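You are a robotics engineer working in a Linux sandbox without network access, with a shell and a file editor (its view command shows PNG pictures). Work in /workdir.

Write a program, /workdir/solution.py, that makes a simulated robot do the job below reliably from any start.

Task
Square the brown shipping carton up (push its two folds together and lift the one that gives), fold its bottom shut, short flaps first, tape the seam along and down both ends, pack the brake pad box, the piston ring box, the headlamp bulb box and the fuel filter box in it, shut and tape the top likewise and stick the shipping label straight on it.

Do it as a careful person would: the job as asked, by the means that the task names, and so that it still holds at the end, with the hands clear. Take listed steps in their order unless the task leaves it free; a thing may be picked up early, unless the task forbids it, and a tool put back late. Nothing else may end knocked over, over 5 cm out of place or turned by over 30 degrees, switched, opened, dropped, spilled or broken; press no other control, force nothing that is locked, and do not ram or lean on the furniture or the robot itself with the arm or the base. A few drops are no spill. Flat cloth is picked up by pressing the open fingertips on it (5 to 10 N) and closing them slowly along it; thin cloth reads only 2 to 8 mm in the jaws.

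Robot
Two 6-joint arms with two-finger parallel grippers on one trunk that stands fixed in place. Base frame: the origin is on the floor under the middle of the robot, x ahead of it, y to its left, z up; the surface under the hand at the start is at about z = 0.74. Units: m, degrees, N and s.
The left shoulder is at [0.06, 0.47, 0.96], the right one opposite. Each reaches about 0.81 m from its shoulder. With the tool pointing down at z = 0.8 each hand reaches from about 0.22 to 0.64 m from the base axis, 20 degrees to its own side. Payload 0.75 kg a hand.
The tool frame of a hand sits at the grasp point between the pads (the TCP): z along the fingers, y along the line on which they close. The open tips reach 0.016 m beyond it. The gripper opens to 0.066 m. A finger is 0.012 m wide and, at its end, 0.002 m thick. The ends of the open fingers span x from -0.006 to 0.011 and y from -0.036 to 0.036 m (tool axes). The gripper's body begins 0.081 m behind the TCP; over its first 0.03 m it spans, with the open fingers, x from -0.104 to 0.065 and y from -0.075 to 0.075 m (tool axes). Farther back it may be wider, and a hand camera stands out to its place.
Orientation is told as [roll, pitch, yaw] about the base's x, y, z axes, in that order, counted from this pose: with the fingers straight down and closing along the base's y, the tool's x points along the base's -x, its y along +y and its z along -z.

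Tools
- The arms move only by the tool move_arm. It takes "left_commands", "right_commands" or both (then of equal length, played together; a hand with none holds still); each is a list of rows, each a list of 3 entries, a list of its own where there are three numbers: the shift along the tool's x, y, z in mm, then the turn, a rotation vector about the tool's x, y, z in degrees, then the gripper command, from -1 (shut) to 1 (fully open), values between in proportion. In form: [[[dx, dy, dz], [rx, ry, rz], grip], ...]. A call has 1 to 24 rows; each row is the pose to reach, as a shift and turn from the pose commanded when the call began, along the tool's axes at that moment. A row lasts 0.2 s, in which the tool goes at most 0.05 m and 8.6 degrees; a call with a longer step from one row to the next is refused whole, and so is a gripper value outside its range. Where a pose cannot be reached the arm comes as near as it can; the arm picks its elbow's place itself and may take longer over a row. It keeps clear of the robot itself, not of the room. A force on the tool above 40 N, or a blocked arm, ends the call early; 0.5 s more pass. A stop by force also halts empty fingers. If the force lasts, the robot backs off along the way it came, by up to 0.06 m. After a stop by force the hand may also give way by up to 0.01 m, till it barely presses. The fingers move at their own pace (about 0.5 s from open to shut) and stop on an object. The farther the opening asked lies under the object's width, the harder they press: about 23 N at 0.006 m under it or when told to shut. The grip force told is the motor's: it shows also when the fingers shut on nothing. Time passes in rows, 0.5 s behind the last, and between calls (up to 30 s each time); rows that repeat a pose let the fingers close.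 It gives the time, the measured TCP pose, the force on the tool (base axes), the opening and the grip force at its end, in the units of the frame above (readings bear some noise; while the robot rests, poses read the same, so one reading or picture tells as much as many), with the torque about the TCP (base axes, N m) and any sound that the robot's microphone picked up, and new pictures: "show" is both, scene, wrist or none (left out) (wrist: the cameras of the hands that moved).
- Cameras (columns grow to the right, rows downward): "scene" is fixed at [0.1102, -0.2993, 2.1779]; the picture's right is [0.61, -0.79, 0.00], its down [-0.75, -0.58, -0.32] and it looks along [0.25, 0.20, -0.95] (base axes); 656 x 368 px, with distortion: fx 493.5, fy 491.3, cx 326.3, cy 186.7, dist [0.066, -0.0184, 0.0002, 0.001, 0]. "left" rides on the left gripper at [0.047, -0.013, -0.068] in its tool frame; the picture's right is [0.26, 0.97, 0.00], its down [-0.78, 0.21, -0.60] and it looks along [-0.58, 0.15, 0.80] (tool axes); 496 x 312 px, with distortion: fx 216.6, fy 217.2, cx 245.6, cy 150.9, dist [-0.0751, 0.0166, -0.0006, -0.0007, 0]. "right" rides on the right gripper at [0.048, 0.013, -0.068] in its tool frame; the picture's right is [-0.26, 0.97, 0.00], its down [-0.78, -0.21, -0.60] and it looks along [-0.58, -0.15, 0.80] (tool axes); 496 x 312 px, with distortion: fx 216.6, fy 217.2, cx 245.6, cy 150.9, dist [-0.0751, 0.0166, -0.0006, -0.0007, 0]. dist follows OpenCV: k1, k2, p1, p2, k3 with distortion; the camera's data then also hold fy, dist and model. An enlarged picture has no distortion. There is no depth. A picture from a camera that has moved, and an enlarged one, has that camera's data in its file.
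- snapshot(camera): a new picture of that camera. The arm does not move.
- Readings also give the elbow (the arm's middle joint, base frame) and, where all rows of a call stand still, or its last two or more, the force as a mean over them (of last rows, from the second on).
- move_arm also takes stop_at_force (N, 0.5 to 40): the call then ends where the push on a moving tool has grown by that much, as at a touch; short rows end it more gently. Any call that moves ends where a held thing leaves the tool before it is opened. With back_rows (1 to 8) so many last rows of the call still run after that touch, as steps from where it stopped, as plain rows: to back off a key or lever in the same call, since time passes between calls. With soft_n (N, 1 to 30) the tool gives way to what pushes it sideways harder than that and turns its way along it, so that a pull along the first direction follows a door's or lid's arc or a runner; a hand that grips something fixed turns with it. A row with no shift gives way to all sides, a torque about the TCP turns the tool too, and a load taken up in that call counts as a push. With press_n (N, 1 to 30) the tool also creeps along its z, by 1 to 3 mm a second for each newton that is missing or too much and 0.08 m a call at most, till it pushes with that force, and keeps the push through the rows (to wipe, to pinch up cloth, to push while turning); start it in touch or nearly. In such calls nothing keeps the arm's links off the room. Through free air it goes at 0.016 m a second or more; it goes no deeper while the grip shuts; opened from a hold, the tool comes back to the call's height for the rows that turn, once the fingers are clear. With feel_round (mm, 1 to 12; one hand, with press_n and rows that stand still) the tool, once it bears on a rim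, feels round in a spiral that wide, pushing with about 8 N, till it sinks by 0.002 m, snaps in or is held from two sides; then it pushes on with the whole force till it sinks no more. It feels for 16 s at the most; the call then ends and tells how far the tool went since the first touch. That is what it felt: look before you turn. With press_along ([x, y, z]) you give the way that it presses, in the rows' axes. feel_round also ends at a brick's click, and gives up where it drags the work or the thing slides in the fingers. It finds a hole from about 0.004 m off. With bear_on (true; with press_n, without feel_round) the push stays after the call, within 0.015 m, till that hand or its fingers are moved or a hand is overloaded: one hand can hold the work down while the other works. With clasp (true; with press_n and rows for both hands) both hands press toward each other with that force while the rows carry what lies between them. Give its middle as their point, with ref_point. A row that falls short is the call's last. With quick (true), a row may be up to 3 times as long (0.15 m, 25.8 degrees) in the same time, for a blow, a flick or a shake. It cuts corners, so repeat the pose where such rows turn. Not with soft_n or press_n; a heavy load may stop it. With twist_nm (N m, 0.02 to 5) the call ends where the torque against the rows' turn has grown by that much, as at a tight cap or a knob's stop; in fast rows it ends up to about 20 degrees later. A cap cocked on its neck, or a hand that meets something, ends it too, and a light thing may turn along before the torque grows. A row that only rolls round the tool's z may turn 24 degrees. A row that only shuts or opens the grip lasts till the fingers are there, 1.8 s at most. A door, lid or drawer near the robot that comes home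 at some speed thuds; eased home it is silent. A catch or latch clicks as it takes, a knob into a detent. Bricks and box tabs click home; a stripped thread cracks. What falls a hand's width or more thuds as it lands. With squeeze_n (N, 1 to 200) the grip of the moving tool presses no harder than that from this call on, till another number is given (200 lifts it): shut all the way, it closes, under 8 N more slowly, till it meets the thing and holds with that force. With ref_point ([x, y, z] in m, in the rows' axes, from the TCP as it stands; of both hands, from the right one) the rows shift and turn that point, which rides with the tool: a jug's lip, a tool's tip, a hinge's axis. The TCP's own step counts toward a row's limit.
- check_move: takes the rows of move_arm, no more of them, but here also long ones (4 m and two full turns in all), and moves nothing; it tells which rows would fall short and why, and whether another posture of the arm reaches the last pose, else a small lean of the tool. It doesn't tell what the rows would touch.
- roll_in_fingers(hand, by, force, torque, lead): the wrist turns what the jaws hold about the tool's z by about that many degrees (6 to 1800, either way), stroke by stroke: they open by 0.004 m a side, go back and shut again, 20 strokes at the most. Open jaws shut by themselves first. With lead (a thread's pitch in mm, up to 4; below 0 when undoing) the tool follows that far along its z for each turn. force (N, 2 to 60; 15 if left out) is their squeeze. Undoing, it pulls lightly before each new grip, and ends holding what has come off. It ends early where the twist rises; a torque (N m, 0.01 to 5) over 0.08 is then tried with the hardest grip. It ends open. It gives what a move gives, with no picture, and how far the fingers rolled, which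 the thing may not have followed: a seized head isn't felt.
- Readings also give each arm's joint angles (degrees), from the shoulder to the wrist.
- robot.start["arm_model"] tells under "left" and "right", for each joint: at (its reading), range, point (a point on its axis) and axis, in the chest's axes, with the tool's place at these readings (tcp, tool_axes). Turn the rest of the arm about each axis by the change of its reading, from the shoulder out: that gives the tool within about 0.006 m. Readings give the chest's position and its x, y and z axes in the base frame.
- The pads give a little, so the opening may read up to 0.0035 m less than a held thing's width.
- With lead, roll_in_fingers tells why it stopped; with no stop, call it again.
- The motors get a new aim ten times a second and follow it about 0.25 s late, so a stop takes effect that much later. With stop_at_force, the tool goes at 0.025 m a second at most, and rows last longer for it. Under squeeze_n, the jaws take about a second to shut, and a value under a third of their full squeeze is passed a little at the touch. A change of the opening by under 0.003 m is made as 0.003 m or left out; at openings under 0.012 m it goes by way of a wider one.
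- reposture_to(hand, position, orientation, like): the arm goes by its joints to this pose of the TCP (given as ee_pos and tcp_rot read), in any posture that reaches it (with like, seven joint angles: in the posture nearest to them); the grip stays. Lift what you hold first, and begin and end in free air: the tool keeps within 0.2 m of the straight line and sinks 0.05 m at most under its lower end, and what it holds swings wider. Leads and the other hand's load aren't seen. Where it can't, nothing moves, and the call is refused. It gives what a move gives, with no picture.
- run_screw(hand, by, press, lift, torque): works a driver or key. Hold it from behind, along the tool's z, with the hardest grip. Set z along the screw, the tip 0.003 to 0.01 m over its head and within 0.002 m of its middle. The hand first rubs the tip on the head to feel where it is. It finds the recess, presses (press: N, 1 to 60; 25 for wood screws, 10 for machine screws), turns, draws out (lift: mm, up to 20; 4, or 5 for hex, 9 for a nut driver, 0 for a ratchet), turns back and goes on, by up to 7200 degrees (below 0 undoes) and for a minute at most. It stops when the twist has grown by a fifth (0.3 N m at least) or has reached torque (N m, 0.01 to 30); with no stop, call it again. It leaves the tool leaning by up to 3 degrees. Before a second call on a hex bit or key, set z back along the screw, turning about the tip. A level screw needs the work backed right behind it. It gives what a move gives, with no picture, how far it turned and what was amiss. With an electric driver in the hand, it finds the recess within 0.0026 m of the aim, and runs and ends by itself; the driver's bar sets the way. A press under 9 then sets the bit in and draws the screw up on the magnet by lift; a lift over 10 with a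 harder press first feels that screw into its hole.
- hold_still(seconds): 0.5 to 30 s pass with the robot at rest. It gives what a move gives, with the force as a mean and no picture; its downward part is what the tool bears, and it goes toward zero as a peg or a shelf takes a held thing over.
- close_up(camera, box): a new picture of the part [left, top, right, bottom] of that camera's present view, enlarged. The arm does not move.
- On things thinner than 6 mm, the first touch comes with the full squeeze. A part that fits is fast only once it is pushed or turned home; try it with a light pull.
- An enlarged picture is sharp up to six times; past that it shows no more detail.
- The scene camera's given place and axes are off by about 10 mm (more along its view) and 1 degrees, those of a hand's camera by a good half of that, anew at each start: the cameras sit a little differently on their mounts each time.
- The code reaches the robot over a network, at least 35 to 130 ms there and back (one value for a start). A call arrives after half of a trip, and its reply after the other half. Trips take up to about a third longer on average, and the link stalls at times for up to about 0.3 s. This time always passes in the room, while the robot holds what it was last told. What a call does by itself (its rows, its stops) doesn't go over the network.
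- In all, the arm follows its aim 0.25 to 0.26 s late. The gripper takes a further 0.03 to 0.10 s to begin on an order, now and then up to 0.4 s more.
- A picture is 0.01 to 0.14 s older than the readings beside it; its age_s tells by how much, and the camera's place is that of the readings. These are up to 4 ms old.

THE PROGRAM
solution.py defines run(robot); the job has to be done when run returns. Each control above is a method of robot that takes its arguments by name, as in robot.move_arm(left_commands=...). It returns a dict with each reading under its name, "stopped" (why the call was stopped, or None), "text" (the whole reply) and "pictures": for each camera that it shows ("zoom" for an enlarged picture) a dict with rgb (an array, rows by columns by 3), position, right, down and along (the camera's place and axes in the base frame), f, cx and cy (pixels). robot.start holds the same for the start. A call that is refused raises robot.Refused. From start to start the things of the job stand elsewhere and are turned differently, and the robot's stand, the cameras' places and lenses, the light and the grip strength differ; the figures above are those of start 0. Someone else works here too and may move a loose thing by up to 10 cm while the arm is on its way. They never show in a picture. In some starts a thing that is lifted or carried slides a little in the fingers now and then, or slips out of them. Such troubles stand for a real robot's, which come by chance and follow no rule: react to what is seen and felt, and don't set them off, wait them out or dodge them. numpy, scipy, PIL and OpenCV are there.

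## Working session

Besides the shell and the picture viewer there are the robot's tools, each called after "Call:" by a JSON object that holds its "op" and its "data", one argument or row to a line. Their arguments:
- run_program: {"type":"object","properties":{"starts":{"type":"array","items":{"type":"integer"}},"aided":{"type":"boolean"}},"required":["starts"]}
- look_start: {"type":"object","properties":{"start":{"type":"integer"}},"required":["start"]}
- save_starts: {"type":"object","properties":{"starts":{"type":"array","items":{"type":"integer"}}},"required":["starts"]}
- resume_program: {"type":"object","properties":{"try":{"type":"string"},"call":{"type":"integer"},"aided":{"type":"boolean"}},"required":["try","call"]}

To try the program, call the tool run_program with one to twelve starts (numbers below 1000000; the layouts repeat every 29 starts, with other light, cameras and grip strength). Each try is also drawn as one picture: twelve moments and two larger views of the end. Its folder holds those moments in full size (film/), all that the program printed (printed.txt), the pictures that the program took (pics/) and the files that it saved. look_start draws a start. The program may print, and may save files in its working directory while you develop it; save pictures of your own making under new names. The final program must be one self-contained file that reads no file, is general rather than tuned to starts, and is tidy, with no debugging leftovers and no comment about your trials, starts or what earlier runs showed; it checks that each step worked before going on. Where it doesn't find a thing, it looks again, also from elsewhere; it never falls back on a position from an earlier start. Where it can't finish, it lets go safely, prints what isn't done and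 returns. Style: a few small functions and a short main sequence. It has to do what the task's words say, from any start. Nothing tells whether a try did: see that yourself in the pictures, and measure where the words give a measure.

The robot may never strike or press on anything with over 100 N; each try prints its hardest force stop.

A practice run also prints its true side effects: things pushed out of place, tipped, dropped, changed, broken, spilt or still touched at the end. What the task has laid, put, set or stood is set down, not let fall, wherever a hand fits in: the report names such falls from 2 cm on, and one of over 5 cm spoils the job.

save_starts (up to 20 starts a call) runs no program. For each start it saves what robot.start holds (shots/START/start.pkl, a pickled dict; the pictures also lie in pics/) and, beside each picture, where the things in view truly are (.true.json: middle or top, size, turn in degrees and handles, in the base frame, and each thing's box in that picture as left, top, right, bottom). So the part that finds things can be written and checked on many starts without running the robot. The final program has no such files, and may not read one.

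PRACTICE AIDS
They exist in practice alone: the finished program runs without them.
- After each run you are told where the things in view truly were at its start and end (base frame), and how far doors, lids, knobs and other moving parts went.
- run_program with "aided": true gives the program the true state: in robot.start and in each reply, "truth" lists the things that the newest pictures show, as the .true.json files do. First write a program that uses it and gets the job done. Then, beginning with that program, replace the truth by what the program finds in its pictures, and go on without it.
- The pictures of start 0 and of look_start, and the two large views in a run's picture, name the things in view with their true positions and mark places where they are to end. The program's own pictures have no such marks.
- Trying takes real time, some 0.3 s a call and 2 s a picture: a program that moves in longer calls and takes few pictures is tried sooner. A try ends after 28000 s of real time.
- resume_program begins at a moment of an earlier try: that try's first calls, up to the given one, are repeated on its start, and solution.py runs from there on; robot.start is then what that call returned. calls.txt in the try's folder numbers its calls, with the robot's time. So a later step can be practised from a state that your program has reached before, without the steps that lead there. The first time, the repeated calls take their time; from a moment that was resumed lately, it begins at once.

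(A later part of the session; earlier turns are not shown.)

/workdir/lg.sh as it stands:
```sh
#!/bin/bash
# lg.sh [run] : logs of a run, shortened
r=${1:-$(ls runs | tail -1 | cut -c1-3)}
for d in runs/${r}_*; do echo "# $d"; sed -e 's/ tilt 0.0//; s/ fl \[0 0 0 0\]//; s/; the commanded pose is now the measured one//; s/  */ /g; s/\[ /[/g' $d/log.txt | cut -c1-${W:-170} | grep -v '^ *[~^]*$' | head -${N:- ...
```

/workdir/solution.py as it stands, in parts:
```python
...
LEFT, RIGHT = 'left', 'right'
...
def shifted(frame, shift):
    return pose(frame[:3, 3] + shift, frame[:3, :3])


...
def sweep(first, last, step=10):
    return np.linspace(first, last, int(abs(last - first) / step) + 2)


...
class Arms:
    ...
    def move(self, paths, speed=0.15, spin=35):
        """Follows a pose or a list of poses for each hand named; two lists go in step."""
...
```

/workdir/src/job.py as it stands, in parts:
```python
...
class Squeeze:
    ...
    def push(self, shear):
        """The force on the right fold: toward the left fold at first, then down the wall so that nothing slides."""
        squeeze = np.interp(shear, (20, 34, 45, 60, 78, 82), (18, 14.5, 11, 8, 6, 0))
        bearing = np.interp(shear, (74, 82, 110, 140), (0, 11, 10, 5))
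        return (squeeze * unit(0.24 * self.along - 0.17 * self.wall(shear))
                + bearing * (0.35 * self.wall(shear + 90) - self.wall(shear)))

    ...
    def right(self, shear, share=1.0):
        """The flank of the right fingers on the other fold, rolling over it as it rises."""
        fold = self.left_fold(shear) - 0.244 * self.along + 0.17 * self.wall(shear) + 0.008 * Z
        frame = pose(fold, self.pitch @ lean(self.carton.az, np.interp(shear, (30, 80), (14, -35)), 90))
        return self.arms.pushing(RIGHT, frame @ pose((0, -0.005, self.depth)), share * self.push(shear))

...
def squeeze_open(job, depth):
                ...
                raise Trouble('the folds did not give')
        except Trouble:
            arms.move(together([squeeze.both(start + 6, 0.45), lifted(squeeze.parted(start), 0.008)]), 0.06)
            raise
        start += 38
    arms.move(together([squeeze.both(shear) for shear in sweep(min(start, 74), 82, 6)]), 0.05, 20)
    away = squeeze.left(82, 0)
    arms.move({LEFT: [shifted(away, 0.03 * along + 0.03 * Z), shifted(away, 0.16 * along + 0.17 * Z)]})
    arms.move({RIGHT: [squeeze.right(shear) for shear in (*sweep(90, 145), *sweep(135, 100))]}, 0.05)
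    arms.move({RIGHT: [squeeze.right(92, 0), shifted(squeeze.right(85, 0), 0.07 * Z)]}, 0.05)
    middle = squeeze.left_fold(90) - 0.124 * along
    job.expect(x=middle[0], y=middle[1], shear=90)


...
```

Call:
{"op": "run_program", "data": {
  "starts": [9],
  "aided": true
}}

```text
start 9: the program ran to its end; ended at 49 s after 52 calls; force stops 0; side effects: none; picture: runs/070_start9/film.png
truly, at the start (base frame, m): brake pad box middle [0.636, -0.421, 0.764], turned -156.0 degrees; brown shipping carton inside top [0.391, 0.052, 0.828], turned -78.0 degrees; piston ring box middle [0.589, -0.333, 0.76], turned -149.0 degrees; headlamp bulb box middle [0.505, -0.493, 0.769], turned -151.0 degrees; fuel filter box middle [0.457, -0.405, 0.768], turned -154.0 degrees; shipping label middle [0.526, 0.464, 0.824], turned -93.0 degrees; brown shipping carton left bottom flap middle [0.339, 0.077, 0.749], turned to 0.0 degrees (shut 90.0, open 0.0); brown shipping carton front bottom flap middle [0.343, 0.042, 0.742], turned to 0.0 degrees (shut 90.0, open 0.0); brown shipping carton left wall middle [0.427, 0.096, 0.749], turned to 2.0 degrees (shut 90.0, open 0.0); brown shipping carton back bottom flap middle [0.378, -0.124, 0.752], turned to 0.0 degrees (shut 90.0, open 0.0); brown shipping carton back wall middle [0.47, -0.104, 0.752], turned to 178.0 degrees (shut 90.0, open 0.0); brown shipping carton left top flap middle [0.515, 0.115, 0.749], turned to 0.0 degrees (shut 90.0, open 0.0); brown shipping carton front top flap middle [0.526, 0.081, 0.742], turned to 0.0 degrees (shut 90.0, open 0.0); brown shipping carton back top flap middle [0.562, -0.085, 0.752], turned to 0.0 degrees (shut 90.0, open 0.0); red tape gun middle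 [0.457, 0.32, 0.778], turned -3.0 degrees; spares board middle [0.538, -0.418, 0.75], turned 118.0 degrees
truly, at the end (base frame, m): brake pad box middle [0.636, -0.421, 0.764], turned -156.0 degrees; piston ring box middle [0.589, -0.333, 0.76], turned -149.0 degrees; headlamp bulb box middle [0.505, -0.493, 0.769], turned -151.0 degrees; fuel filter box middle [0.457, -0.405, 0.768], turned -154.0 degrees; shipping label middle [0.526, 0.464, 0.824], turned -93.0 degrees; red tape gun middle [0.457, 0.32, 0.778], turned -3.0 degrees; brown shipping carton right wall middle [0.493, -0.231, 0.829], turned to 87.4 degrees (shut 90.0, open 0.0); tape board middle [0.462, 0.385, 0.75], turned -93.0 degrees; spares board middle [0.538, -0.418, 0.75], turned 118.0 degrees; brown shipping carton right bottom flap middle [0.406, -0.254, 0.828], turned to -0.0 degrees (shut 90.0, open 0.0); brown shipping carton back wall middle [0.463, -0.117, 0.915], turned to 92.6 degrees (shut 90.0, open 0.0); brown shipping carton left wall middle [0.43, 0.004, 0.829], turned to 87.4 degrees (shut 90.0, open 0.0); brown shipping carton back top flap middle [0.553, -0.093, 0.915], turned to 0.0 degrees (shut 90.0, open 0.0); brown shipping carton left top flap middle [0.517, 0.027, 0.829], turned to 0.0 degrees (shut 90.0, open 0.0); brown shipping carton left bottom flap middle [0.343, -0.019, 0.829], turned to 0.0 degrees (shut 90.0, open 0.0); label feeder middle [0.552, 0.462, 0.786], turned -93.0 degrees
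truly, parts that move: brown shipping carton left bottom flap turns from 90 (shut) to 0 (open) degrees: 0 at the start, 0 to 0 on the way, 0 at the end; brown shipping carton front bottom flap turns from 90 (shut) to 0 (open) degrees: 0 at the start, 0 to 1.1 on the way, 1.1 at the end; brown shipping carton left wall turns from 90 (shut) to 0 (open) degrees: 2 at the start, 2 to 135 on the way, 87.4 at the end; brown shipping carton back bottom flap turns from 90 (shut) to 0 (open) degrees: 0 at the start, 0 to 0 on the way, 0 at the end; brown shipping carton back wall turns from 90 (shut) to 0 (open) degrees: 178 at the start, 45 to 178 on the way, 92.6 at the end; brown shipping carton left top flap turns from 90 (shut) to 0 (open) degrees: 0 at the start, 0 to 0 on the way, 0 at the end; brown shipping carton front top flap turns from 90 (shut) to 0 (open) degrees: 0 at the start, 0 to 0.1 on the way, 0.1 at the end; brown shipping carton back top flap turns from 90 (shut) to 0 (open) degrees: 0 at the start, 0 to 0 on the way, 0 at the end
```

```bash
cd /workdir; ./lg.sh
```

```text
# runs/070_start9
== 0 survey call 1 t=0.0
== 1 square_up call 5 t=4.1
6 look (0.452,-0.021,0.747) az 102 sh 2 lying
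 8 L [226 183 533] F[-5 -2 6] g0 R [-409 113 322] F[1 1 -2] g0 (0.452,-0.021,0.747) az 102 sh 2 lying
 18 reached L [224 0 10] F[-1 -1 1] g0 R [-219 -2 15] F[1 -2 1] g0 (0.452,-0.021,0.747) az 102 sh 2 lying
 20 L [224 0 -5] F[0 1 3] g0 R [-219 -2 1] F[1 0 2] g0 (0.452,-0.021,0.747) az 102 sh 2 lying
 22 L [215 4 -6] F[12 2 2] g0 R [-206 5 6] F[-11 -1 -5] g0 (0.454,-0.022,0.749) az 101 sh 2 lying
 24 L [213 3 -23] F[22 4 1] g0 R [-205 5 19] F[-18 1 -2] g0 (0.459,-0.020,0.766) az 102 sh 15 lying
 26 L [205 3 -44] F[14 -1 -2] g0 R [-199 4 40] F[-17 1 3] g0 (0.458,-0.012,0.786) az 102 sh 30 lying tilt 0.1
 28 L [181 2 -64] F[15 3 4] g0 R [-181 2 67] F[-10 4 6] g0 (0.460,-0.034,0.816) az 101 sh 55 lying tilt 0.1
 30 L [152 -1 -74] F[15 3 6] g0 R [-162 1 84] F[-11 5 13] g0 (0.460,-0.045,0.825) az 101 sh 70 lying
 32 L [143 -1 -77] F[15 3 5] g0 R [-152 2 88] F[-12 8 22] g0 (0.458,-0.036,0.828) az 101 sh 77 lying tilt 0.1
 34 L [273 7 67] F[-3 -4 -3] g0 R [-152 1 89] F[-10 6 22] g0 (0.458,-0.036,0.826) az 101 sh 76 lying tilt 0.1
 36 L [294 7 88] F[-3 -5 -2] g0 R [-152 1 89] F[-10 5 22] g0 (0.458,-0.036,0.826) az 101 sh 76 lying tilt 0.1
 38 L [250 7 89] F[-3 -4 -2] g0 R [-109 2 89] F[-2 3 22] g0 (0.449,0.007,0.826) az 101 sh 106 lying tilt 0.4
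 40 L [250 0 110] F[-3 -3 -2] g0 R [-70 1 67] F[-8 11 14] g0 (0.448,0.007,0.803) az 103 sh 135 lying fl [0 0 0 1]
 42 L [242 4 110] F[-1 -4 -3] g0 R [-70 1 68] F[10 -11 11] g0 (0.452,0.016,0.804) az 103 sh 135 lying tilt 0.2 fl [0 0 0 1]
 44 L [300 -25 110] F[-3 -3 -2] g0 R [-70 2 68] F[10 -11 1] g0 (0.444,-0.045,0.804) az 104 sh 134 lying tilt 0.1 fl [0 0 0 1]
 46 L [305 -26 108] F[-1 -3 -2] g0 R [-73 2 70] F[10 -12 2] g0 (0.444,-0.051,0.806) az 104 sh 132 lying fl [0 0 0 1]
 48 L [359 -27 86] F[-2 -3 -3] g0 R [-66 -4 95] F[0 -1 -3] g0 (0.459,-0.103,0.828) az 105 sh 95 lying tilt 0.1 fl [0 0 0 1]
 50 L [370 -28 86] F[-2 -4 -2] g0 R [-66 -4 137] F[1 -1 -3] g0 (0.462,-0.113,0.828) az 105 sh 87 lying tilt 0.1 fl [0 0 0 1]
52 look (0.462,-0.113,0.829) az 105 sh 87 lying tilt 0.1 fl [0 0 0 1]
== end call 52 t 48.6
```

```bash
cd /workdir; python3 - <<'EOF'
s=open('src/job.py').read()
s=s.replace('''    arms.move({RIGHT: [squeeze.right(shear) for shear in (*sweep(90, 145), *sweep(135, 100))]}, 0.05)
    arms.move({RIGHT: [squeeze.right(92, 0), shifted(squeeze.right(85, 0), 0.07 * Z)]}, 0.05)
''','''    arms.move({RIGHT: [squeeze.right(shear) for shear in sweep(90, 141)]}, 0.05)
    arms.move({RIGHT: [shifted(squeeze.right(135, 0), height * Z) for height in (0.02, 0.12)]}, 0.05)
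''').replace("(0, 11, 10, 5))","(0, 7, 7, 4))")
open('src/job.py','w').write(s)
EOF
./b.py -l 4 -s; sed -i 's/tries=9/tries=4/' solution.py
```

```text
(no output)
```

Call:
{"op": "run_program", "data": {
  "starts": [7,21,25],
  "aided": true
}}

```text
start 7: the program ran to its end; ended at 196 s after 116 calls; force stops 2, the hardest at 44 N; side effects: none; picture: runs/071_start7/film.png
truly, at the start (base frame, m): brake pad box middle [0.404, -0.366, 0.764], turned -7.0 degrees; brown shipping carton inside top [0.393, -0.004, 0.828], turned -99.0 degrees; piston ring box middle [0.399, -0.466, 0.76], turned 0.0 degrees; headlamp bulb box middle [0.554, -0.373, 0.769], turned -2.0 degrees; fuel filter box middle [0.549, -0.473, 0.768], turned -5.0 degrees; shipping label middle [0.533, 0.414, 0.824], turned -89.0 degrees; brown shipping carton back bottom flap middle [0.317, -0.163, 0.752], turned to 0.0 degrees (shut 90.0, open 0.0); brown shipping carton back wall middle [0.409, -0.179, 0.752], turned to 178.0 degrees (shut 90.0, open 0.0); brown shipping carton left bottom flap middle [0.354, 0.038, 0.749], turned to 0.0 degrees (shut 90.0, open 0.0); brown shipping carton front bottom flap middle [0.344, 0.004, 0.742], turned to 0.0 degrees (shut 90.0, open 0.0); brown shipping carton back top flap middle [0.502, -0.194, 0.752], turned to 0.0 degrees (shut 90.0, open 0.0); brown shipping carton left wall middle [0.442, 0.024, 0.749], turned to 2.0 degrees (shut 90.0, open 0.0); spares board middle [0.487, -0.42, 0.75], turned -93.0 degrees; brown shipping carton left top flap middle [0.531, 0.009, 0.749], turned to 0.0 degrees (shut 90.0, open 0.0); brown shipping carton front top flap middle [0.529, -0.026, 0.742], turned to 0.0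 degrees (shut 90.0, open 0.0); red tape gun middle [0.473, 0.266, 0.778], turned 1.0 degrees
truly, at the end (base frame, m): brown shipping carton middle [0.517, -0.259, 0.876], turned -1.0 degrees; brake pad box middle [0.404, -0.366, 0.764], turned -7.0 degrees; brown shipping carton inside top [0.518, -0.172, 0.921], turned -1.0 degrees; piston ring box middle [0.399, -0.466, 0.76], turned 0.0 degrees; headlamp bulb box middle [0.554, -0.373, 0.769], turned -2.0 degrees; fuel filter box middle [0.549, -0.473, 0.768], turned -5.0 degrees; shipping label middle [0.533, 0.414, 0.824], turned -89.0 degrees; brown shipping carton back bottom flap middle [0.573, -0.077, 0.967], turned to -23.6 degrees (shut 90.0, open 0.0); brown shipping carton left bottom flap middle [0.424, -0.175, 0.966], turned to 0.8 degrees (shut 90.0, open 0.0); brown shipping carton right bottom flap middle [0.662, -0.177, 0.966], turned to 7.0 degrees (shut 90.0, open 0.0); brown shipping carton back wall middle [0.573, -0.095, 0.876], turned to 108.5 degrees (shut 90.0, open 0.0); brown shipping carton left wall middle [0.423, -0.175, 0.876], turned to 71.5 degrees (shut 90.0, open 0.0); brown shipping carton right wall middle [0.667, -0.179, 0.876], turned to 71.5 degrees (shut 90.0, open 0.0); brown shipping carton front bottom flap middle [0.516, -0.293, 0.954], turned to -51.0 degrees (shut 90.0, open 0.0); brown shipping carton back top flap middle [0.573, -0.094, 0.783], turned to -0.5 degrees (shut 90.0, open 0.0); brown shipping carton left top flap middle [0.423, -0.174, 0.787], turned to -0.5 degrees (shut 90.0, open 0.0)
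truly, parts that move: brown shipping carton back bottom flap turns from 90 (shut) to 0 (open) degrees: 0 at the start, -51.5 to 0 on the way, -23.6 at the end; brown shipping carton back wall turns from 90 (shut) to 0 (open) degrees: 178 at the start, 45 to 178 on the way, 108.5 at the end; brown shipping carton left bottom flap turns from 90 (shut) to 0 (open) degrees: 0 at the start, 0 to 2.4 on the way, 0.8 at the end; brown shipping carton front bottom flap turns from 90 (shut) to 0 (open) degrees: 0 at the start, -92 to 0.8 on the way, -51 at the end; brown shipping carton back top flap turns from 90 (shut) to 0 (open) degrees: 0 at the start, -0.8 to 0.9 on the way, -0.5 at the end; brown shipping carton left wall turns from 90 (shut) to 0 (open) degrees: 2 at the start, 2 to 135 on the way, 71.5 at the end; brown shipping carton left top flap turns from 90 (shut) to 0 (open) degrees: 0 at the start, -0.5 to 4.2 on the way, -0.5 at the end; brown shipping carton front top flap turns from 90 (shut) to 0 (open) degrees: 0 at the start, -6.6 to 1.9 on the way, 1.3 at the end

start 21: the program ran to its end; ended at 142 s after 75 calls; force stops 0; side effects: none; picture: runs/071_start21/film.png
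truly, at the start (base frame, m): brake pad box middle [0.419, -0.446, 0.764], turned -9.0 degrees; brown shipping carton inside top [0.446, -0.042, 0.828], turned -85.0 degrees; piston ring box middle [0.41, -0.546, 0.76], turned -2.0 degrees; headlamp bulb box middle [0.568, -0.459, 0.769], turned -4.0 degrees; fuel filter box middle [0.559, -0.559, 0.768], turned -7.0 degrees; shipping label middle [0.541, 0.418, 0.824], turned -92.0 degrees; brown shipping carton left bottom flap middle [0.397, -0.012, 0.749], turned to 0.0 degrees (shut 90.0, open 0.0); brown shipping carton front bottom flap middle [0.397, -0.047, 0.742], turned to 0.0 degrees (shut 90.0, open 0.0); brown shipping carton left wall middle [0.487, -0.003, 0.749], turned to 2.0 degrees (shut 90.0, open 0.0); spares board middle [0.499, -0.504, 0.75], turned -95.0 degrees; brown shipping carton left top flap middle [0.577, 0.005, 0.749], turned to 0.0 degrees (shut 90.0, open 0.0); brown shipping carton back bottom flap middle [0.413, -0.216, 0.752], turned to 0.0 degrees (shut 90.0, open 0.0); brown shipping carton front top flap middle [0.584, -0.029, 0.742], turned to 0.0 degrees (shut 90.0, open 0.0); brown shipping carton right bottom flap middle [0.42, -0.251, 0.745], turned to -0.0 degrees (shut 90.0, open 0.0); brown shipping carton back wall middle [0.506, -0.207, 0.752], turned to 178.0 degrees (shut 90.0, open 0.0); red tape gun middle [0.474, 0.274, 0.778], turned -2.0 degrees
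truly, at the end (base frame, m): brown shipping carton middle [0.494, -0.016, 0.742], turned -92.0 degrees; brake pad box middle [0.419, -0.446, 0.764], turned -9.0 degrees; brown shipping carton inside top [0.449, -0.015, 0.829], turned -92.0 degrees; piston ring box middle [0.41, -0.546, 0.76], turned -2.0 degrees; headlamp bulb box middle [0.568, -0.459, 0.769], turned -4.0 degrees; fuel filter box middle [0.559, -0.559, 0.768], turned -7.0 degrees; shipping label middle [0.541, 0.418, 0.824], turned -92.0 degrees; red tape gun middle [0.474, 0.274, 0.778], turned -2.0 degrees; tape board middle [0.478, 0.338, 0.75], turned -92.0 degrees; brown shipping carton left wall middle [0.495, 0.024, 0.773], turned to 18.8 degrees (shut 90.0, open 0.0); brown shipping carton left bottom flap middle [0.405, 0.027, 0.773], turned to 0.1 degrees (shut 90.0, open 0.0); label feeder middle [0.567, 0.417, 0.786], turned -92.0 degrees; brown shipping carton left top flap middle [0.585, 0.02, 0.773], turned to 0.2 degrees (shut 90.0, open 0.0); brown shipping carton front bottom flap middle [0.4, -0.013, 0.742], turned to -0.0 degrees (shut 90.0, open 0.0); brown shipping carton front top flap middle [0.587, -0.02, 0.742], turned to -0.0 degrees (shut 90.0, open 0.0); spares board middle [0.499, -0.504, 0.75], turned -95.0 degrees
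truly, parts that move: brown shipping carton left bottom flap turns from 90 (shut) to 0 (open) degrees: 0 at the start, 0 to 0.1 on the way, 0.1 at the end; brown shipping carton front bottom flap turns from 90 (shut) to 0 (open) degrees: 0 at the start, 0 to 0.1 on the way, -0 at the end; brown shipping carton left wall turns from 90 (shut) to 0 (open) degrees: 2 at the start, 2 to 79.1 on the way, 18.8 at the end; brown shipping carton left top flap turns from 90 (shut) to 0 (open) degrees: 0 at the start, 0 to 0.2 on the way, 0.2 at the end; brown shipping carton back bottom flap turns from 90 (shut) to 0 (open) degrees: 0 at the start, 0 to 0.1 on the way, 0.1 at the end; brown shipping carton front top flap turns from 90 (shut) to 0 (open) degrees: 0 at the start, 0 to 0 on the way, -0 at the end; brown shipping carton right bottom flap turns from 90 (shut) to 0 (open) degrees: -0 at the start, -0 to -0 on the way, -0 at the end; brown shipping carton back wall turns from 90 (shut) to 0 (open) degrees: 178 at the start, 100.9 to 178 on the way, 161.2 at the end

start 25: the program ran to its end; ended at 138 s after 73 calls; force stops 0; side effects: spares board was pushed out of place; picture: runs/071_start25/film.png
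truly, at the start (base frame, m): brake pad box middle [0.453, -0.349, 0.764], turned -9.0 degrees; brown shipping carton inside top [0.433, 0.005, 0.828], turned -97.0 degrees; piston ring box middle [0.445, -0.448, 0.76], turned -2.0 degrees; headlamp bulb box middle [0.603, -0.361, 0.769], turned -4.0 degrees; fuel filter box middle [0.595, -0.46, 0.768], turned -7.0 degrees; shipping label middle [0.594, 0.409, 0.824], turned -88.0 degrees; brown shipping carton left bottom flap middle [0.392, 0.045, 0.749], turned to 0.0 degrees (shut 90.0, open 0.0); brown shipping carton front bottom flap middle [0.384, 0.011, 0.742], turned to 0.0 degrees (shut 90.0, open 0.0); brown shipping carton left wall middle [0.481, 0.034, 0.749], turned to 2.0 degrees (shut 90.0, open 0.0); brown shipping carton left top flap middle [0.57, 0.023, 0.749], turned to 0.0 degrees (shut 90.0, open 0.0); brown shipping carton back bottom flap middle [0.363, -0.158, 0.752], turned to 0.0 degrees (shut 90.0, open 0.0); brown shipping carton front top flap middle [0.57, -0.012, 0.742], turned to 0.0 degrees (shut 90.0, open 0.0); red tape gun middle [0.538, 0.26, 0.778], turned 2.0 degrees; brown shipping carton back wall middle [0.456, -0.169, 0.752], turned to 178.0 degrees (shut 90.0, open 0.0); laundry basket middle [0.565, -0.845, 0.782], turned -90.0 degrees; orange work t-shirt middle [0.582, -0.843, 0.788], its own corners (two of the hem, then the upper outer ends) [[0.581, -0.715, 0.754], [0.607, -0.851, 0.746], [0.46, -0.74, 0.745], [0.647, -0.764, 0.745]], the middle of its top edge [0.553, -0.972, 0.749], 13% lying open
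truly, at the end (base frame, m): brown shipping carton middle [0.437, -0.044, 0.742], turned -94.0 degrees; brake pad box middle [0.451, -0.442, 0.764], turned 1.0 degrees; brown shipping carton inside top [0.393, -0.041, 0.828], turned -94.0 degrees; piston ring box middle [0.454, -0.536, 0.76], turned 4.0 degrees; headlamp bulb box middle [0.601, -0.433, 0.769], turned 3.0 degrees; fuel filter box middle [0.603, -0.533, 0.768], turned 0.0 degrees; shipping label middle [0.594, 0.409, 0.824], turned -88.0 degrees; spares board middle [0.538, -0.486, 0.75], turned -89.0 degrees; brown shipping carton back top flap middle [0.52, -0.219, 0.751], turned to 0.2 degrees (shut 90.0, open 0.0); brown shipping carton back wall middle [0.426, -0.213, 0.752], turned to 178.0 degrees (shut 90.0, open 0.0); brown shipping carton left wall middle [0.439, -0.009, 0.749], turned to 2.0 degrees (shut 90.0, open 0.0); brown shipping carton left top flap middle [0.529, -0.015, 0.749], turned to 0.1 degrees (shut 90.0, open 0.0); brown shipping carton left bottom flap middle [0.35, -0.003, 0.749], turned to 0.0 degrees (shut 90.0, open 0.0); brown shipping carton back bottom flap middle [0.333, -0.207, 0.751], turned to 0.2 degrees (shut 90.0, open 0.0); red tape gun middle [0.538, 0.26, 0.778], turned 2.0 degrees; brown shipping carton front top flap middle [0.531, -0.05, 0.742], turned to 0.3 degrees (shut 90.0, open 0.0)
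truly, parts that move: brown shipping carton left bottom flap turns from 90 (shut) to 0 (open) degrees: 0 at the start, 0 to 0 on the way, 0 at the end; brown shipping carton front bottom flap turns from 90 (shut) to 0 (open) degrees: 0 at the start, 0 to 0.3 on the way, 0.3 at the end; brown shipping carton left wall turns from 90 (shut) to 0 (open) degrees: 2 at the start, 2 to 2 on the way, 2 at the end; brown shipping carton left top flap turns from 90 (shut) to 0 (open) degrees: 0 at the start, 0 to 0.1 on the way, 0.1 at the end; brown shipping carton back bottom flap turns from 90 (shut) to 0 (open) degrees: 0 at the start, 0 to 0.2 on the way, 0.2 at the end; brown shipping carton front top flap turns from 90 (shut) to 0 (open) degrees: 0 at the start, 0 to 0.3 on the way, 0.3 at the end; brown shipping carton back wall turns from 90 (shut) to 0 (open) degrees: 178 at the start, 178 to 178 on the way, 178 at the end; brown shipping carton back top flap turns from 90 (shut) to 0 (open) degrees: 0 at the start, 0 to 0.2 on the way, 0.2 at the end
```

```bash
cd /workdir; ./lg.sh
```

```text
# runs/071_start21
== 0 survey call 1 t=0.0
== 1 square_up call 5 t=4.1
7 look (0.498,-0.123,0.747) az 95 sh 2 lying
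24 look (0.493,-0.102,0.747) az 95 sh 2 lying
41 look (0.493,-0.094,0.769) az 93 sh 17 lying
58 look (0.491,-0.092,0.773) az 91 sh 20 lying
75 look (0.490,-0.096,0.771) az 88 sh 19 lying
ne 515, in square_up
 until(lambda: abs(job.look().shear - 90) < 7, lambda: squeeze_open(job, next(depths)), 'square the carton up', tries=4)
 File "solution.py", line 414, in until
 raise Trouble(f'could not {what}')
<run_path>.Trouble: could not square the carton up
== end call 75 t 141.8
# runs/071_start25
== 0 survey call 1 t=0.0
== 1 square_up call 4 t=1.4
7 look (0.467,-0.085,0.747) az 83 sh 2 lying
24 look (0.431,-0.179,0.747) az 92 sh 2 lying
41 look (0.430,-0.167,0.747) az 90 sh 2 lying
58 look (0.426,-0.133,0.747) az 87 sh 2 lying
Trying again to square the carton up: the folds did not give
73 look (0.432,-0.129,0.747) az 86 sh 2 lying
ne 515, in square_up
 until(lambda: abs(job.look().shear - 90) < 7, lambda: squeeze_open(job, next(depths)), 'square the carton up', tries=4)
 File "solution.py", line 414, in until
 raise Trouble(f'could not {what}')
<run_path>.Trouble: could not square the carton up
== end call 73 t 137.9
# runs/071_start7
== 0 survey call 1 t=0.0
== 1 square_up call 5 t=5.6
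7 look (0.423,-0.095,0.747) az 81 sh 2 lying
24 look (0.428,-0.118,0.827) az 83 sh 79 lying
39 look (0.438,-0.099,0.828) az 83 sh 86 lying tilt 0.2
== 2 stand_up call 39 t=70.2
41 look (0.438,-0.099,0.828) az 83 sh 86 lying tilt 0.2
61 look (0.356,0.025,0.876) az 54 sh 83 up fl [1 0 -1 1]
== 3 spread call 61 t=102.0
63 look (0.356,0.025,0.876) az 54 sh 83 up fl [1 0 -1 1]
77 look (0.356,0.023,0.876) az 54 sh 83 up tilt 0.1 fl [1 0 -24 -23]
== 4 fold_short_flaps call 77 t=127.0
79 look (0.356,0.023,0.876) az 54 sh 83 up tilt 0.1 fl [1 0 -24 -23]
 NOTE 87 stopped in row 19 (right hand): the force on the tool passed its limit at 44 N (the readings are from after the stop)
Trying again to fold the short flaps: stopped in row 19 (right hand): the force on the tool passed its limit at 44 N (the readings are from after the stop)
91 look (0.423,0.033,0.876) az 109 sh 63 up tilt 0.1 fl [11 1 -23 -51]
 NOTE 99 stopped in row 19 (right hand): the force on the tool passed its limit at 40 N (the readings are from after the stop)
Trying again to fold the short flaps: stopped in row 19 (right hand): the force on the tool passed its limit at 40 N (the readings are from after the stop)
103 look (0.544,-0.170,0.876) az -1 sh 72 up tilt 0.1 fl [1 6 -51 -23]
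116 look (0.545,-0.177,0.876) az -1 sh 72 up tilt 0.1 fl [1 7 -51 -24]
(job)
 File "solution.py", line 593, in fold_short_flaps
 until(lambda: min(job.look().flaps[:2]) > 85, lambda: bend_in(job), 'fold the short flaps')
 File "solution.py", line 414, in until
 raise Trouble(f'could not {what}')
<run_path>.Trouble: could not fold the short flaps
== end call 116 t 195.4
```

```bash
cd /workdir; ./b.py -l 1 -v square_up -c 4; sed -i 's/tries=9/tries=1/' solution.py
```

```text
(no output)
```

Call:
{"op": "run_program", "data": {
  "starts": [21,25],
  "aided": true
}}

```text
start 21: the program ran to its end; ended at 57 s after 75 calls; force stops 0; side effects: none; picture: runs/072_start21/film.png
truly, at the start (base frame, m): brake pad box middle [0.419, -0.446, 0.764], turned -9.0 degrees; brown shipping carton inside top [0.446, -0.042, 0.828], turned -85.0 degrees; piston ring box middle [0.41, -0.546, 0.76], turned -2.0 degrees; headlamp bulb box middle [0.568, -0.459, 0.769], turned -4.0 degrees; fuel filter box middle [0.559, -0.559, 0.768], turned -7.0 degrees; shipping label middle [0.541, 0.418, 0.824], turned -92.0 degrees; brown shipping carton left bottom flap middle [0.397, -0.012, 0.749], turned to 0.0 degrees (shut 90.0, open 0.0); brown shipping carton front bottom flap middle [0.397, -0.047, 0.742], turned to 0.0 degrees (shut 90.0, open 0.0); brown shipping carton left wall middle [0.487, -0.003, 0.749], turned to 2.0 degrees (shut 90.0, open 0.0); spares board middle [0.499, -0.504, 0.75], turned -95.0 degrees; brown shipping carton left top flap middle [0.577, 0.005, 0.749], turned to 0.0 degrees (shut 90.0, open 0.0); brown shipping carton back bottom flap middle [0.413, -0.216, 0.752], turned to 0.0 degrees (shut 90.0, open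 0.0); brown shipping carton front top flap middle [0.584, -0.029, 0.742], turned to 0.0 degrees (shut 90.0, open 0.0); brown shipping carton right bottom flap middle [0.42, -0.251, 0.745], turned to -0.0 degrees (shut 90.0, open 0.0); brown shipping carton back wall middle [0.506, -0.207, 0.752], turned to 178.0 degrees (shut 90.0, open 0.0); red tape gun middle [0.474, 0.274, 0.778], turned -2.0 degrees
truly, at the end (base frame, m): brake pad box middle [0.419, -0.446, 0.764], turned -9.0 degrees; brown shipping carton inside top [0.443, -0.018, 0.828], turned -86.0 degrees; piston ring box middle [0.41, -0.546, 0.76], turned -2.0 degrees; headlamp bulb box middle [0.568, -0.459, 0.769], turned -4.0 degrees; fuel filter box middle [0.559, -0.559, 0.768], turned -7.0 degrees; shipping label middle [0.541, 0.418, 0.824], turned -92.0 degrees; red tape gun middle [0.474, 0.274, 0.778], turned -2.0 degrees; tape board middle [0.478, 0.338, 0.75], turned -92.0 degrees; brown shipping carton left wall middle [0.485, 0.02, 0.749], turned to 2.0 degrees (shut 90.0, open 0.0); label feeder middle [0.567, 0.417, 0.786], turned -92.0 degrees; brown shipping carton left bottom flap middle [0.396, 0.014, 0.749], turned to 0.0 degrees (shut 90.0, open 0.0); brown shipping carton left top flap middle [0.575, 0.026, 0.749], turned to 0.0 degrees (shut 90.0, open 0.0); brown shipping carton front bottom flap middle [0.394, -0.021, 0.742], turned to 0.0 degrees (shut 90.0, open 0.0); brown shipping carton front top flap middle [0.581, -0.009, 0.742], turned to 0.0 degrees (shut 90.0, open 0.0); spares board middle [0.499, -0.504, 0.75], turned -95.0 degrees; brown shipping carton back wall middle [0.499, -0.184, 0.752], turned to 178.0 degrees (shut 90.0, open 0.0)
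truly, parts that move: brown shipping carton left bottom flap turns from 90 (shut) to 0 (open) degrees: 0 at the start, 0 to 0 on the way, 0 at the end; brown shipping carton front bottom flap turns from 90 (shut) to 0 (open) degrees: 0 at the start, 0 to 0 on the way, 0 at the end; brown shipping carton left wall turns from 90 (shut) to 0 (open) degrees: 2 at the start, 2 to 2 on the way, 2 at the end; brown shipping carton left top flap turns from 90 (shut) to 0 (open) degrees: 0 at the start, 0 to 0 on the way, 0 at the end; brown shipping carton back bottom flap turns from 90 (shut) to 0 (open) degrees: 0 at the start, 0 to 0 on the way, 0 at the end; brown shipping carton front top flap turns from 90 (shut) to 0 (open) degrees: 0 at the start, 0 to 0 on the way, 0 at the end; brown shipping carton right bottom flap turns from 90 (shut) to 0 (open) degrees: -0 at the start, -0 to -0 on the way, -0 at the end; brown shipping carton back wall turns from 90 (shut) to 0 (open) degrees: 178 at the start, 178 to 178 on the way, 178 at the end

start 25: the program ran to its end; ended at 62 s after 75 calls; force stops 0; side effects: spares board was pushed out of place; picture: runs/072_start25/film.png
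truly, at the start (base frame, m): brake pad box middle [0.453, -0.349, 0.764], turned -9.0 degrees; brown shipping carton inside top [0.433, 0.005, 0.828], turned -97.0 degrees; piston ring box middle [0.445, -0.448, 0.76], turned -2.0 degrees; headlamp bulb box middle [0.603, -0.361, 0.769], turned -4.0 degrees; fuel filter box middle [0.595, -0.46, 0.768], turned -7.0 degrees; shipping label middle [0.594, 0.409, 0.824], turned -88.0 degrees; brown shipping carton left bottom flap middle [0.392, 0.045, 0.749], turned to 0.0 degrees (shut 90.0, open 0.0); brown shipping carton front bottom flap middle [0.384, 0.011, 0.742], turned to 0.0 degrees (shut 90.0, open 0.0); brown shipping carton left wall middle [0.481, 0.034, 0.749], turned to 2.0 degrees (shut 90.0, open 0.0); brown shipping carton left top flap middle [0.57, 0.023, 0.749], turned to 0.0 degrees (shut 90.0, open 0.0); brown shipping carton back bottom flap middle [0.363, -0.158, 0.752], turned to 0.0 degrees (shut 90.0, open 0.0); brown shipping carton front top flap middle [0.57, -0.012, 0.742], turned to 0.0 degrees (shut 90.0, open 0.0); red tape gun middle [0.538, 0.26, 0.778], turned 2.0 degrees; brown shipping carton back wall middle [0.456, -0.169, 0.752], turned to 178.0 degrees (shut 90.0, open 0.0); laundry basket middle [0.565, -0.845, 0.782], turned -90.0 degrees; orange work t-shirt middle [0.582, -0.843, 0.788], its own corners (two of the hem, then the upper outer ends) [[0.581, -0.715, 0.754], [0.607, -0.851, 0.746], [0.46, -0.74, 0.745], [0.647, -0.764, 0.745]], the middle of its top edge [0.553, -0.972, 0.749], 13% lying open
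truly, at the end (base frame, m): brown shipping carton inside top [0.384, -0.096, 0.828], turned -89.0 degrees; piston ring box middle [0.454, -0.537, 0.76], turned 4.0 degrees; fuel filter box middle [0.604, -0.534, 0.768], turned 0.0 degrees; shipping label middle [0.594, 0.409, 0.824], turned -88.0 degrees; red tape gun middle [0.538, 0.26, 0.778], turned 2.0 degrees; tape board middle [0.537, 0.325, 0.75], turned -88.0 degrees; label feeder middle [0.62, 0.41, 0.786], turned -88.0 degrees; brown shipping carton left top flap middle [0.518, -0.057, 0.749], turned to 0.0 degrees (shut 90.0, open 0.0); brown shipping carton left wall middle [0.428, -0.059, 0.749], turned to 2.0 degrees (shut 90.0, open 0.0); brown shipping carton front top flap middle [0.523, -0.092, 0.742], turned to 0.0 degrees (shut 90.0, open 0.0); brown shipping carton left bottom flap middle [0.338, -0.062, 0.749], turned to 0.0 degrees (shut 90.0, open 0.0); brown shipping carton front bottom flap middle [0.335, -0.097, 0.742], turned to 0.1 degrees (shut 90.0, open 0.0)
truly, parts that move: brown shipping carton left bottom flap turns from 90 (shut) to 0 (open) degrees: 0 at the start, 0 to 0 on the way, 0 at the end; brown shipping carton front bottom flap turns from 90 (shut) to 0 (open) degrees: 0 at the start, 0 to 0.1 on the way, 0.1 at the end; brown shipping carton left wall turns from 90 (shut) to 0 (open) degrees: 2 at the start, 2 to 2 on the way, 2 at the end; brown shipping carton left top flap turns from 90 (shut) to 0 (open) degrees: 0 at the start, 0 to 0 on the way, 0 at the end; brown shipping carton back bottom flap turns from 90 (shut) to 0 (open) degrees: 0 at the start, 0 to 0 on the way, 0 at the end; brown shipping carton front top flap turns from 90 (shut) to 0 (open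) degrees: 0 at the start, 0 to 0 on the way, 0 at the end; brown shipping carton back wall turns from 90 (shut) to 0 (open) degrees: 178 at the start, 178 to 178 on the way, 178 at the end; brown shipping carton back top flap turns from 90 (shut) to 0 (open) degrees: 0 at the start, 0 to 0 on the way, 0 at the end
```

```bash
cd /workdir; N=26 ./lg.sh | sed 's/ g0//g; s/ lying//'
```

```text
# runs/072_start21
== 0 survey call 1 t=0.0
== 1 square_up call 5 t=4.1
6 look (0.498,-0.123,0.747) az 95 sh 2
 8 L [360 38 538] F[1 2 -6] R [-363 136 282] F[0 5 -3] (0.498,-0.123,0.747) az 95 sh 2
 20 reached L [224 1 11] F[-1 -1 2] R [-219 0 13] F[0 0 2] (0.498,-0.123,0.747) az 95 sh 2
 22 L [224 2 -2] F[0 0 2] R [-218 0 1] F[0 2 3] (0.498,-0.123,0.747) az 95 sh 2
 24 L [202 3 1] F[8 4 4] R [-204 1 0] F[-7 4 4] (0.498,-0.118,0.747) az 95 sh 2
 26 L [198 4 3] F[9 3 6] R [-204 1 6] F[-7 -2 -5] (0.496,-0.117,0.749) az 95 sh 2 tilt 0.1
 28 L [148 30 11] F[4 4 2] R [-167 11 13] F[0 -1 -4] (0.494,-0.103,0.747) az 94 sh 2
 30 L [147 29 12] F[4 2 3] R [-159 12 38] F[0 0 -4] (0.494,-0.103,0.747) az 94 sh 2
 32 L [151 27 10] F[-3 -2 1] R [-156 11 64] F[-1 0 -4] (0.494,-0.103,0.747) az 94 sh 2
 34 L [153 26 9] F[-3 -3 -1] R [-156 11 72] F[0 -2 -4] (0.494,-0.103,0.747) az 94 sh 2
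 36 L [137 21 17] F[-1 -1 2] R [-172 8 95] F[0 0 -4] (0.494,-0.103,0.747) az 94 sh 2
 38 L [127 18 13] F[4 4 2] R [-174 5 123] F[-1 4 -1] (0.494,-0.103,0.747) az 94 sh 2
 40 L [130 16 11] F[4 4 4] R [-154 6 142] F[-3 6 0] (0.494,-0.103,0.747) az 94 sh 2
 42 L [131 15 11] F[1 1 2] R [-125 10 148] F[-5 6 0] (0.494,-0.103,0.747) az 94 sh 2
 44 L [131 15 11] F[2 1 2] R [-122 7 149] F[-7 7 0] (0.494,-0.103,0.747) az 94 sh 2
 46 L [210 6 63] F[-4 -5 -5] R [-125 7 149] F[-6 7 -1] (0.493,-0.100,0.747) az 94 sh 2
 48 L [286 5 145] F[-3 -4 -3] R [-125 7 149] F[-5 7 0] (0.494,-0.100,0.747) az 94 sh 2
 50 L [305 5 165] F[-2 -5 -3] R [-125 7 149] F[-5 7 -1] (0.494,-0.100,0.747) az 94 sh 2
 52 L [305 6 165] F[-3 -6 -4] R [-97 7 148] F[-7 8 -1] (0.493,-0.100,0.747) az 94 sh 2
 54 L [305 6 165] F[-2 -5 -3] R [-69 4 143] F[-9 10 -1] (0.494,-0.100,0.747) az 94 sh 2
 56 L [305 6 165] F[-2 -5 -3] R [-43 0 134] F[-1 1 1] (0.494,-0.100,0.747) az 94 sh 2
 58 L [305 6 166] F[-3 -5 -2] R [-19 -2 123] F[1 -1 3] (0.493,-0.100,0.747) az 94 sh 2
 60 L [305 7 165] F[-2 -4 -3] R [1 -4 99] F[3 -2 2] (0.493,-0.100,0.747) az 94 sh 2
 62 L [305 7 166] F[-1 -4 -2] R [8 -4 97] F[-2 3 2] (0.493,-0.100,0.747) az 94 sh 2
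# runs/072_start25
== 0 survey call 1 t=0.0
== 1 square_up call 4 t=1.4
6 look (0.467,-0.085,0.747) az 83 sh 2
 8 L [201 192 475] F[-1 -2 -2] R [-700 121 235] F[-2 -1 1] (0.467,-0.085,0.747) az 83 sh 2
 23 reached L [225 2 9] F[-2 -3 2] R [-220 0 12] F[3 -3 4] (0.467,-0.085,0.747) az 83 sh 2
 25 L [225 1 -3] F[1 1 5] R [-215 0 5] F[3 2 16] (0.467,-0.085,0.747) az 83 sh 2
 27 L [202 10 -3] F[4 5 2] R [-210 0 5] F[-11 10 22] (0.466,-0.088,0.747) az 83 sh 2
 29 L [201 10 -3] F[11 9 4] R [-202 11 6] F[-4 0 -4] (0.467,-0.089,0.747) az 83 sh 2
 31 L [201 10 0] F[6 6 2] R [-141 20 21] F[-1 1 -6] (0.456,-0.118,0.748) az 85 sh 2 tilt 0.4
 33 L [201 10 0] F[7 7 1] R [-136 19 46] F[-1 0 -4] (0.456,-0.118,0.748) az 85 sh 2 tilt 0.2
 35 L [201 10 1] F[2 0 -1] R [-127 20 72] F[-1 0 -5] (0.457,-0.118,0.748) az 85 sh 2 tilt 0.4
 37 L [202 10 7] F[7 7 3] R [-131 23 96] F[-1 0 -4] (0.460,-0.125,0.751) az 85 sh 2 tilt 1.2
 39 L [202 10 5] F[8 7 2] R [-122 24 123] F[-4 4 0] (0.463,-0.143,0.751) az 85 sh 2 tilt 1.2
 41 L [205 -38 5] F[8 6 2] R [-97 8 138] F[-5 5 0] (0.434,-0.176,0.75) az 91 sh 2 tilt 0.6
 43 L [190 -36 7] F[4 5 3] R [-76 6 144] F[-5 5 0] (0.431,-0.179,0.747) az 91 sh 2
 45 L [190 -36 7] F[5 5 3] R [-70 1 146] F[-5 6 0] (0.431,-0.179,0.747) az 91 sh 2
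 47 L [274 -62 61] F[-4 -7 -4] R [-69 1 147] F[-5 6 0] (0.431,-0.179,0.747) az 91 sh 2
 49 L [347 -74 143] F[-3 -7 -3] R [-69 1 147] F[-5 5 0] (0.431,-0.179,0.747) az 91 sh 2
 51 L [367 -76 160] F[-3 -5 -2] R [-69 1 147] F[-4 4 0] (0.431,-0.179,0.747) az 91 sh 2
 53 L [367 -76 160] F[-2 -5 -3] R [-42 -5 145] F[-7 7 -1] (0.431,-0.179,0.747) az 91 sh 2
 55 L [367 -76 161] F[-2 -5 -3] R [-12 -11 139] F[-8 8 0] (0.431,-0.179,0.747) az 91 sh 2
 57 L [368 -76 161] F[-2 -5 -3] R [14 -19 127] F[-10 8 1] (0.431,-0.179,0.747) az 91 sh 2
 59 L [368 -76 161] F[-1 -3 -3] R [39 -26 113] F[-6 6 1] (0.431,-0.179,0.747) az 91 sh 2
 61 L [367 -76 162] F[-1 -4 -2] R [62 -33 94] F[-5 3 2] (0.431,-0.179,0.747) az 91 sh 2
 63 L [367 -76 162] F[-2 -4 -2] R [66 -32 86] F[-9 8 1] (0.431,-0.179,0.747) az 91 sh 2
 65 L [367 -76 162] F[-1 -3 -2] R [63 -30 103] F[12 -10 -2] (0.431,-0.179,0.747) az 91 sh 2
```

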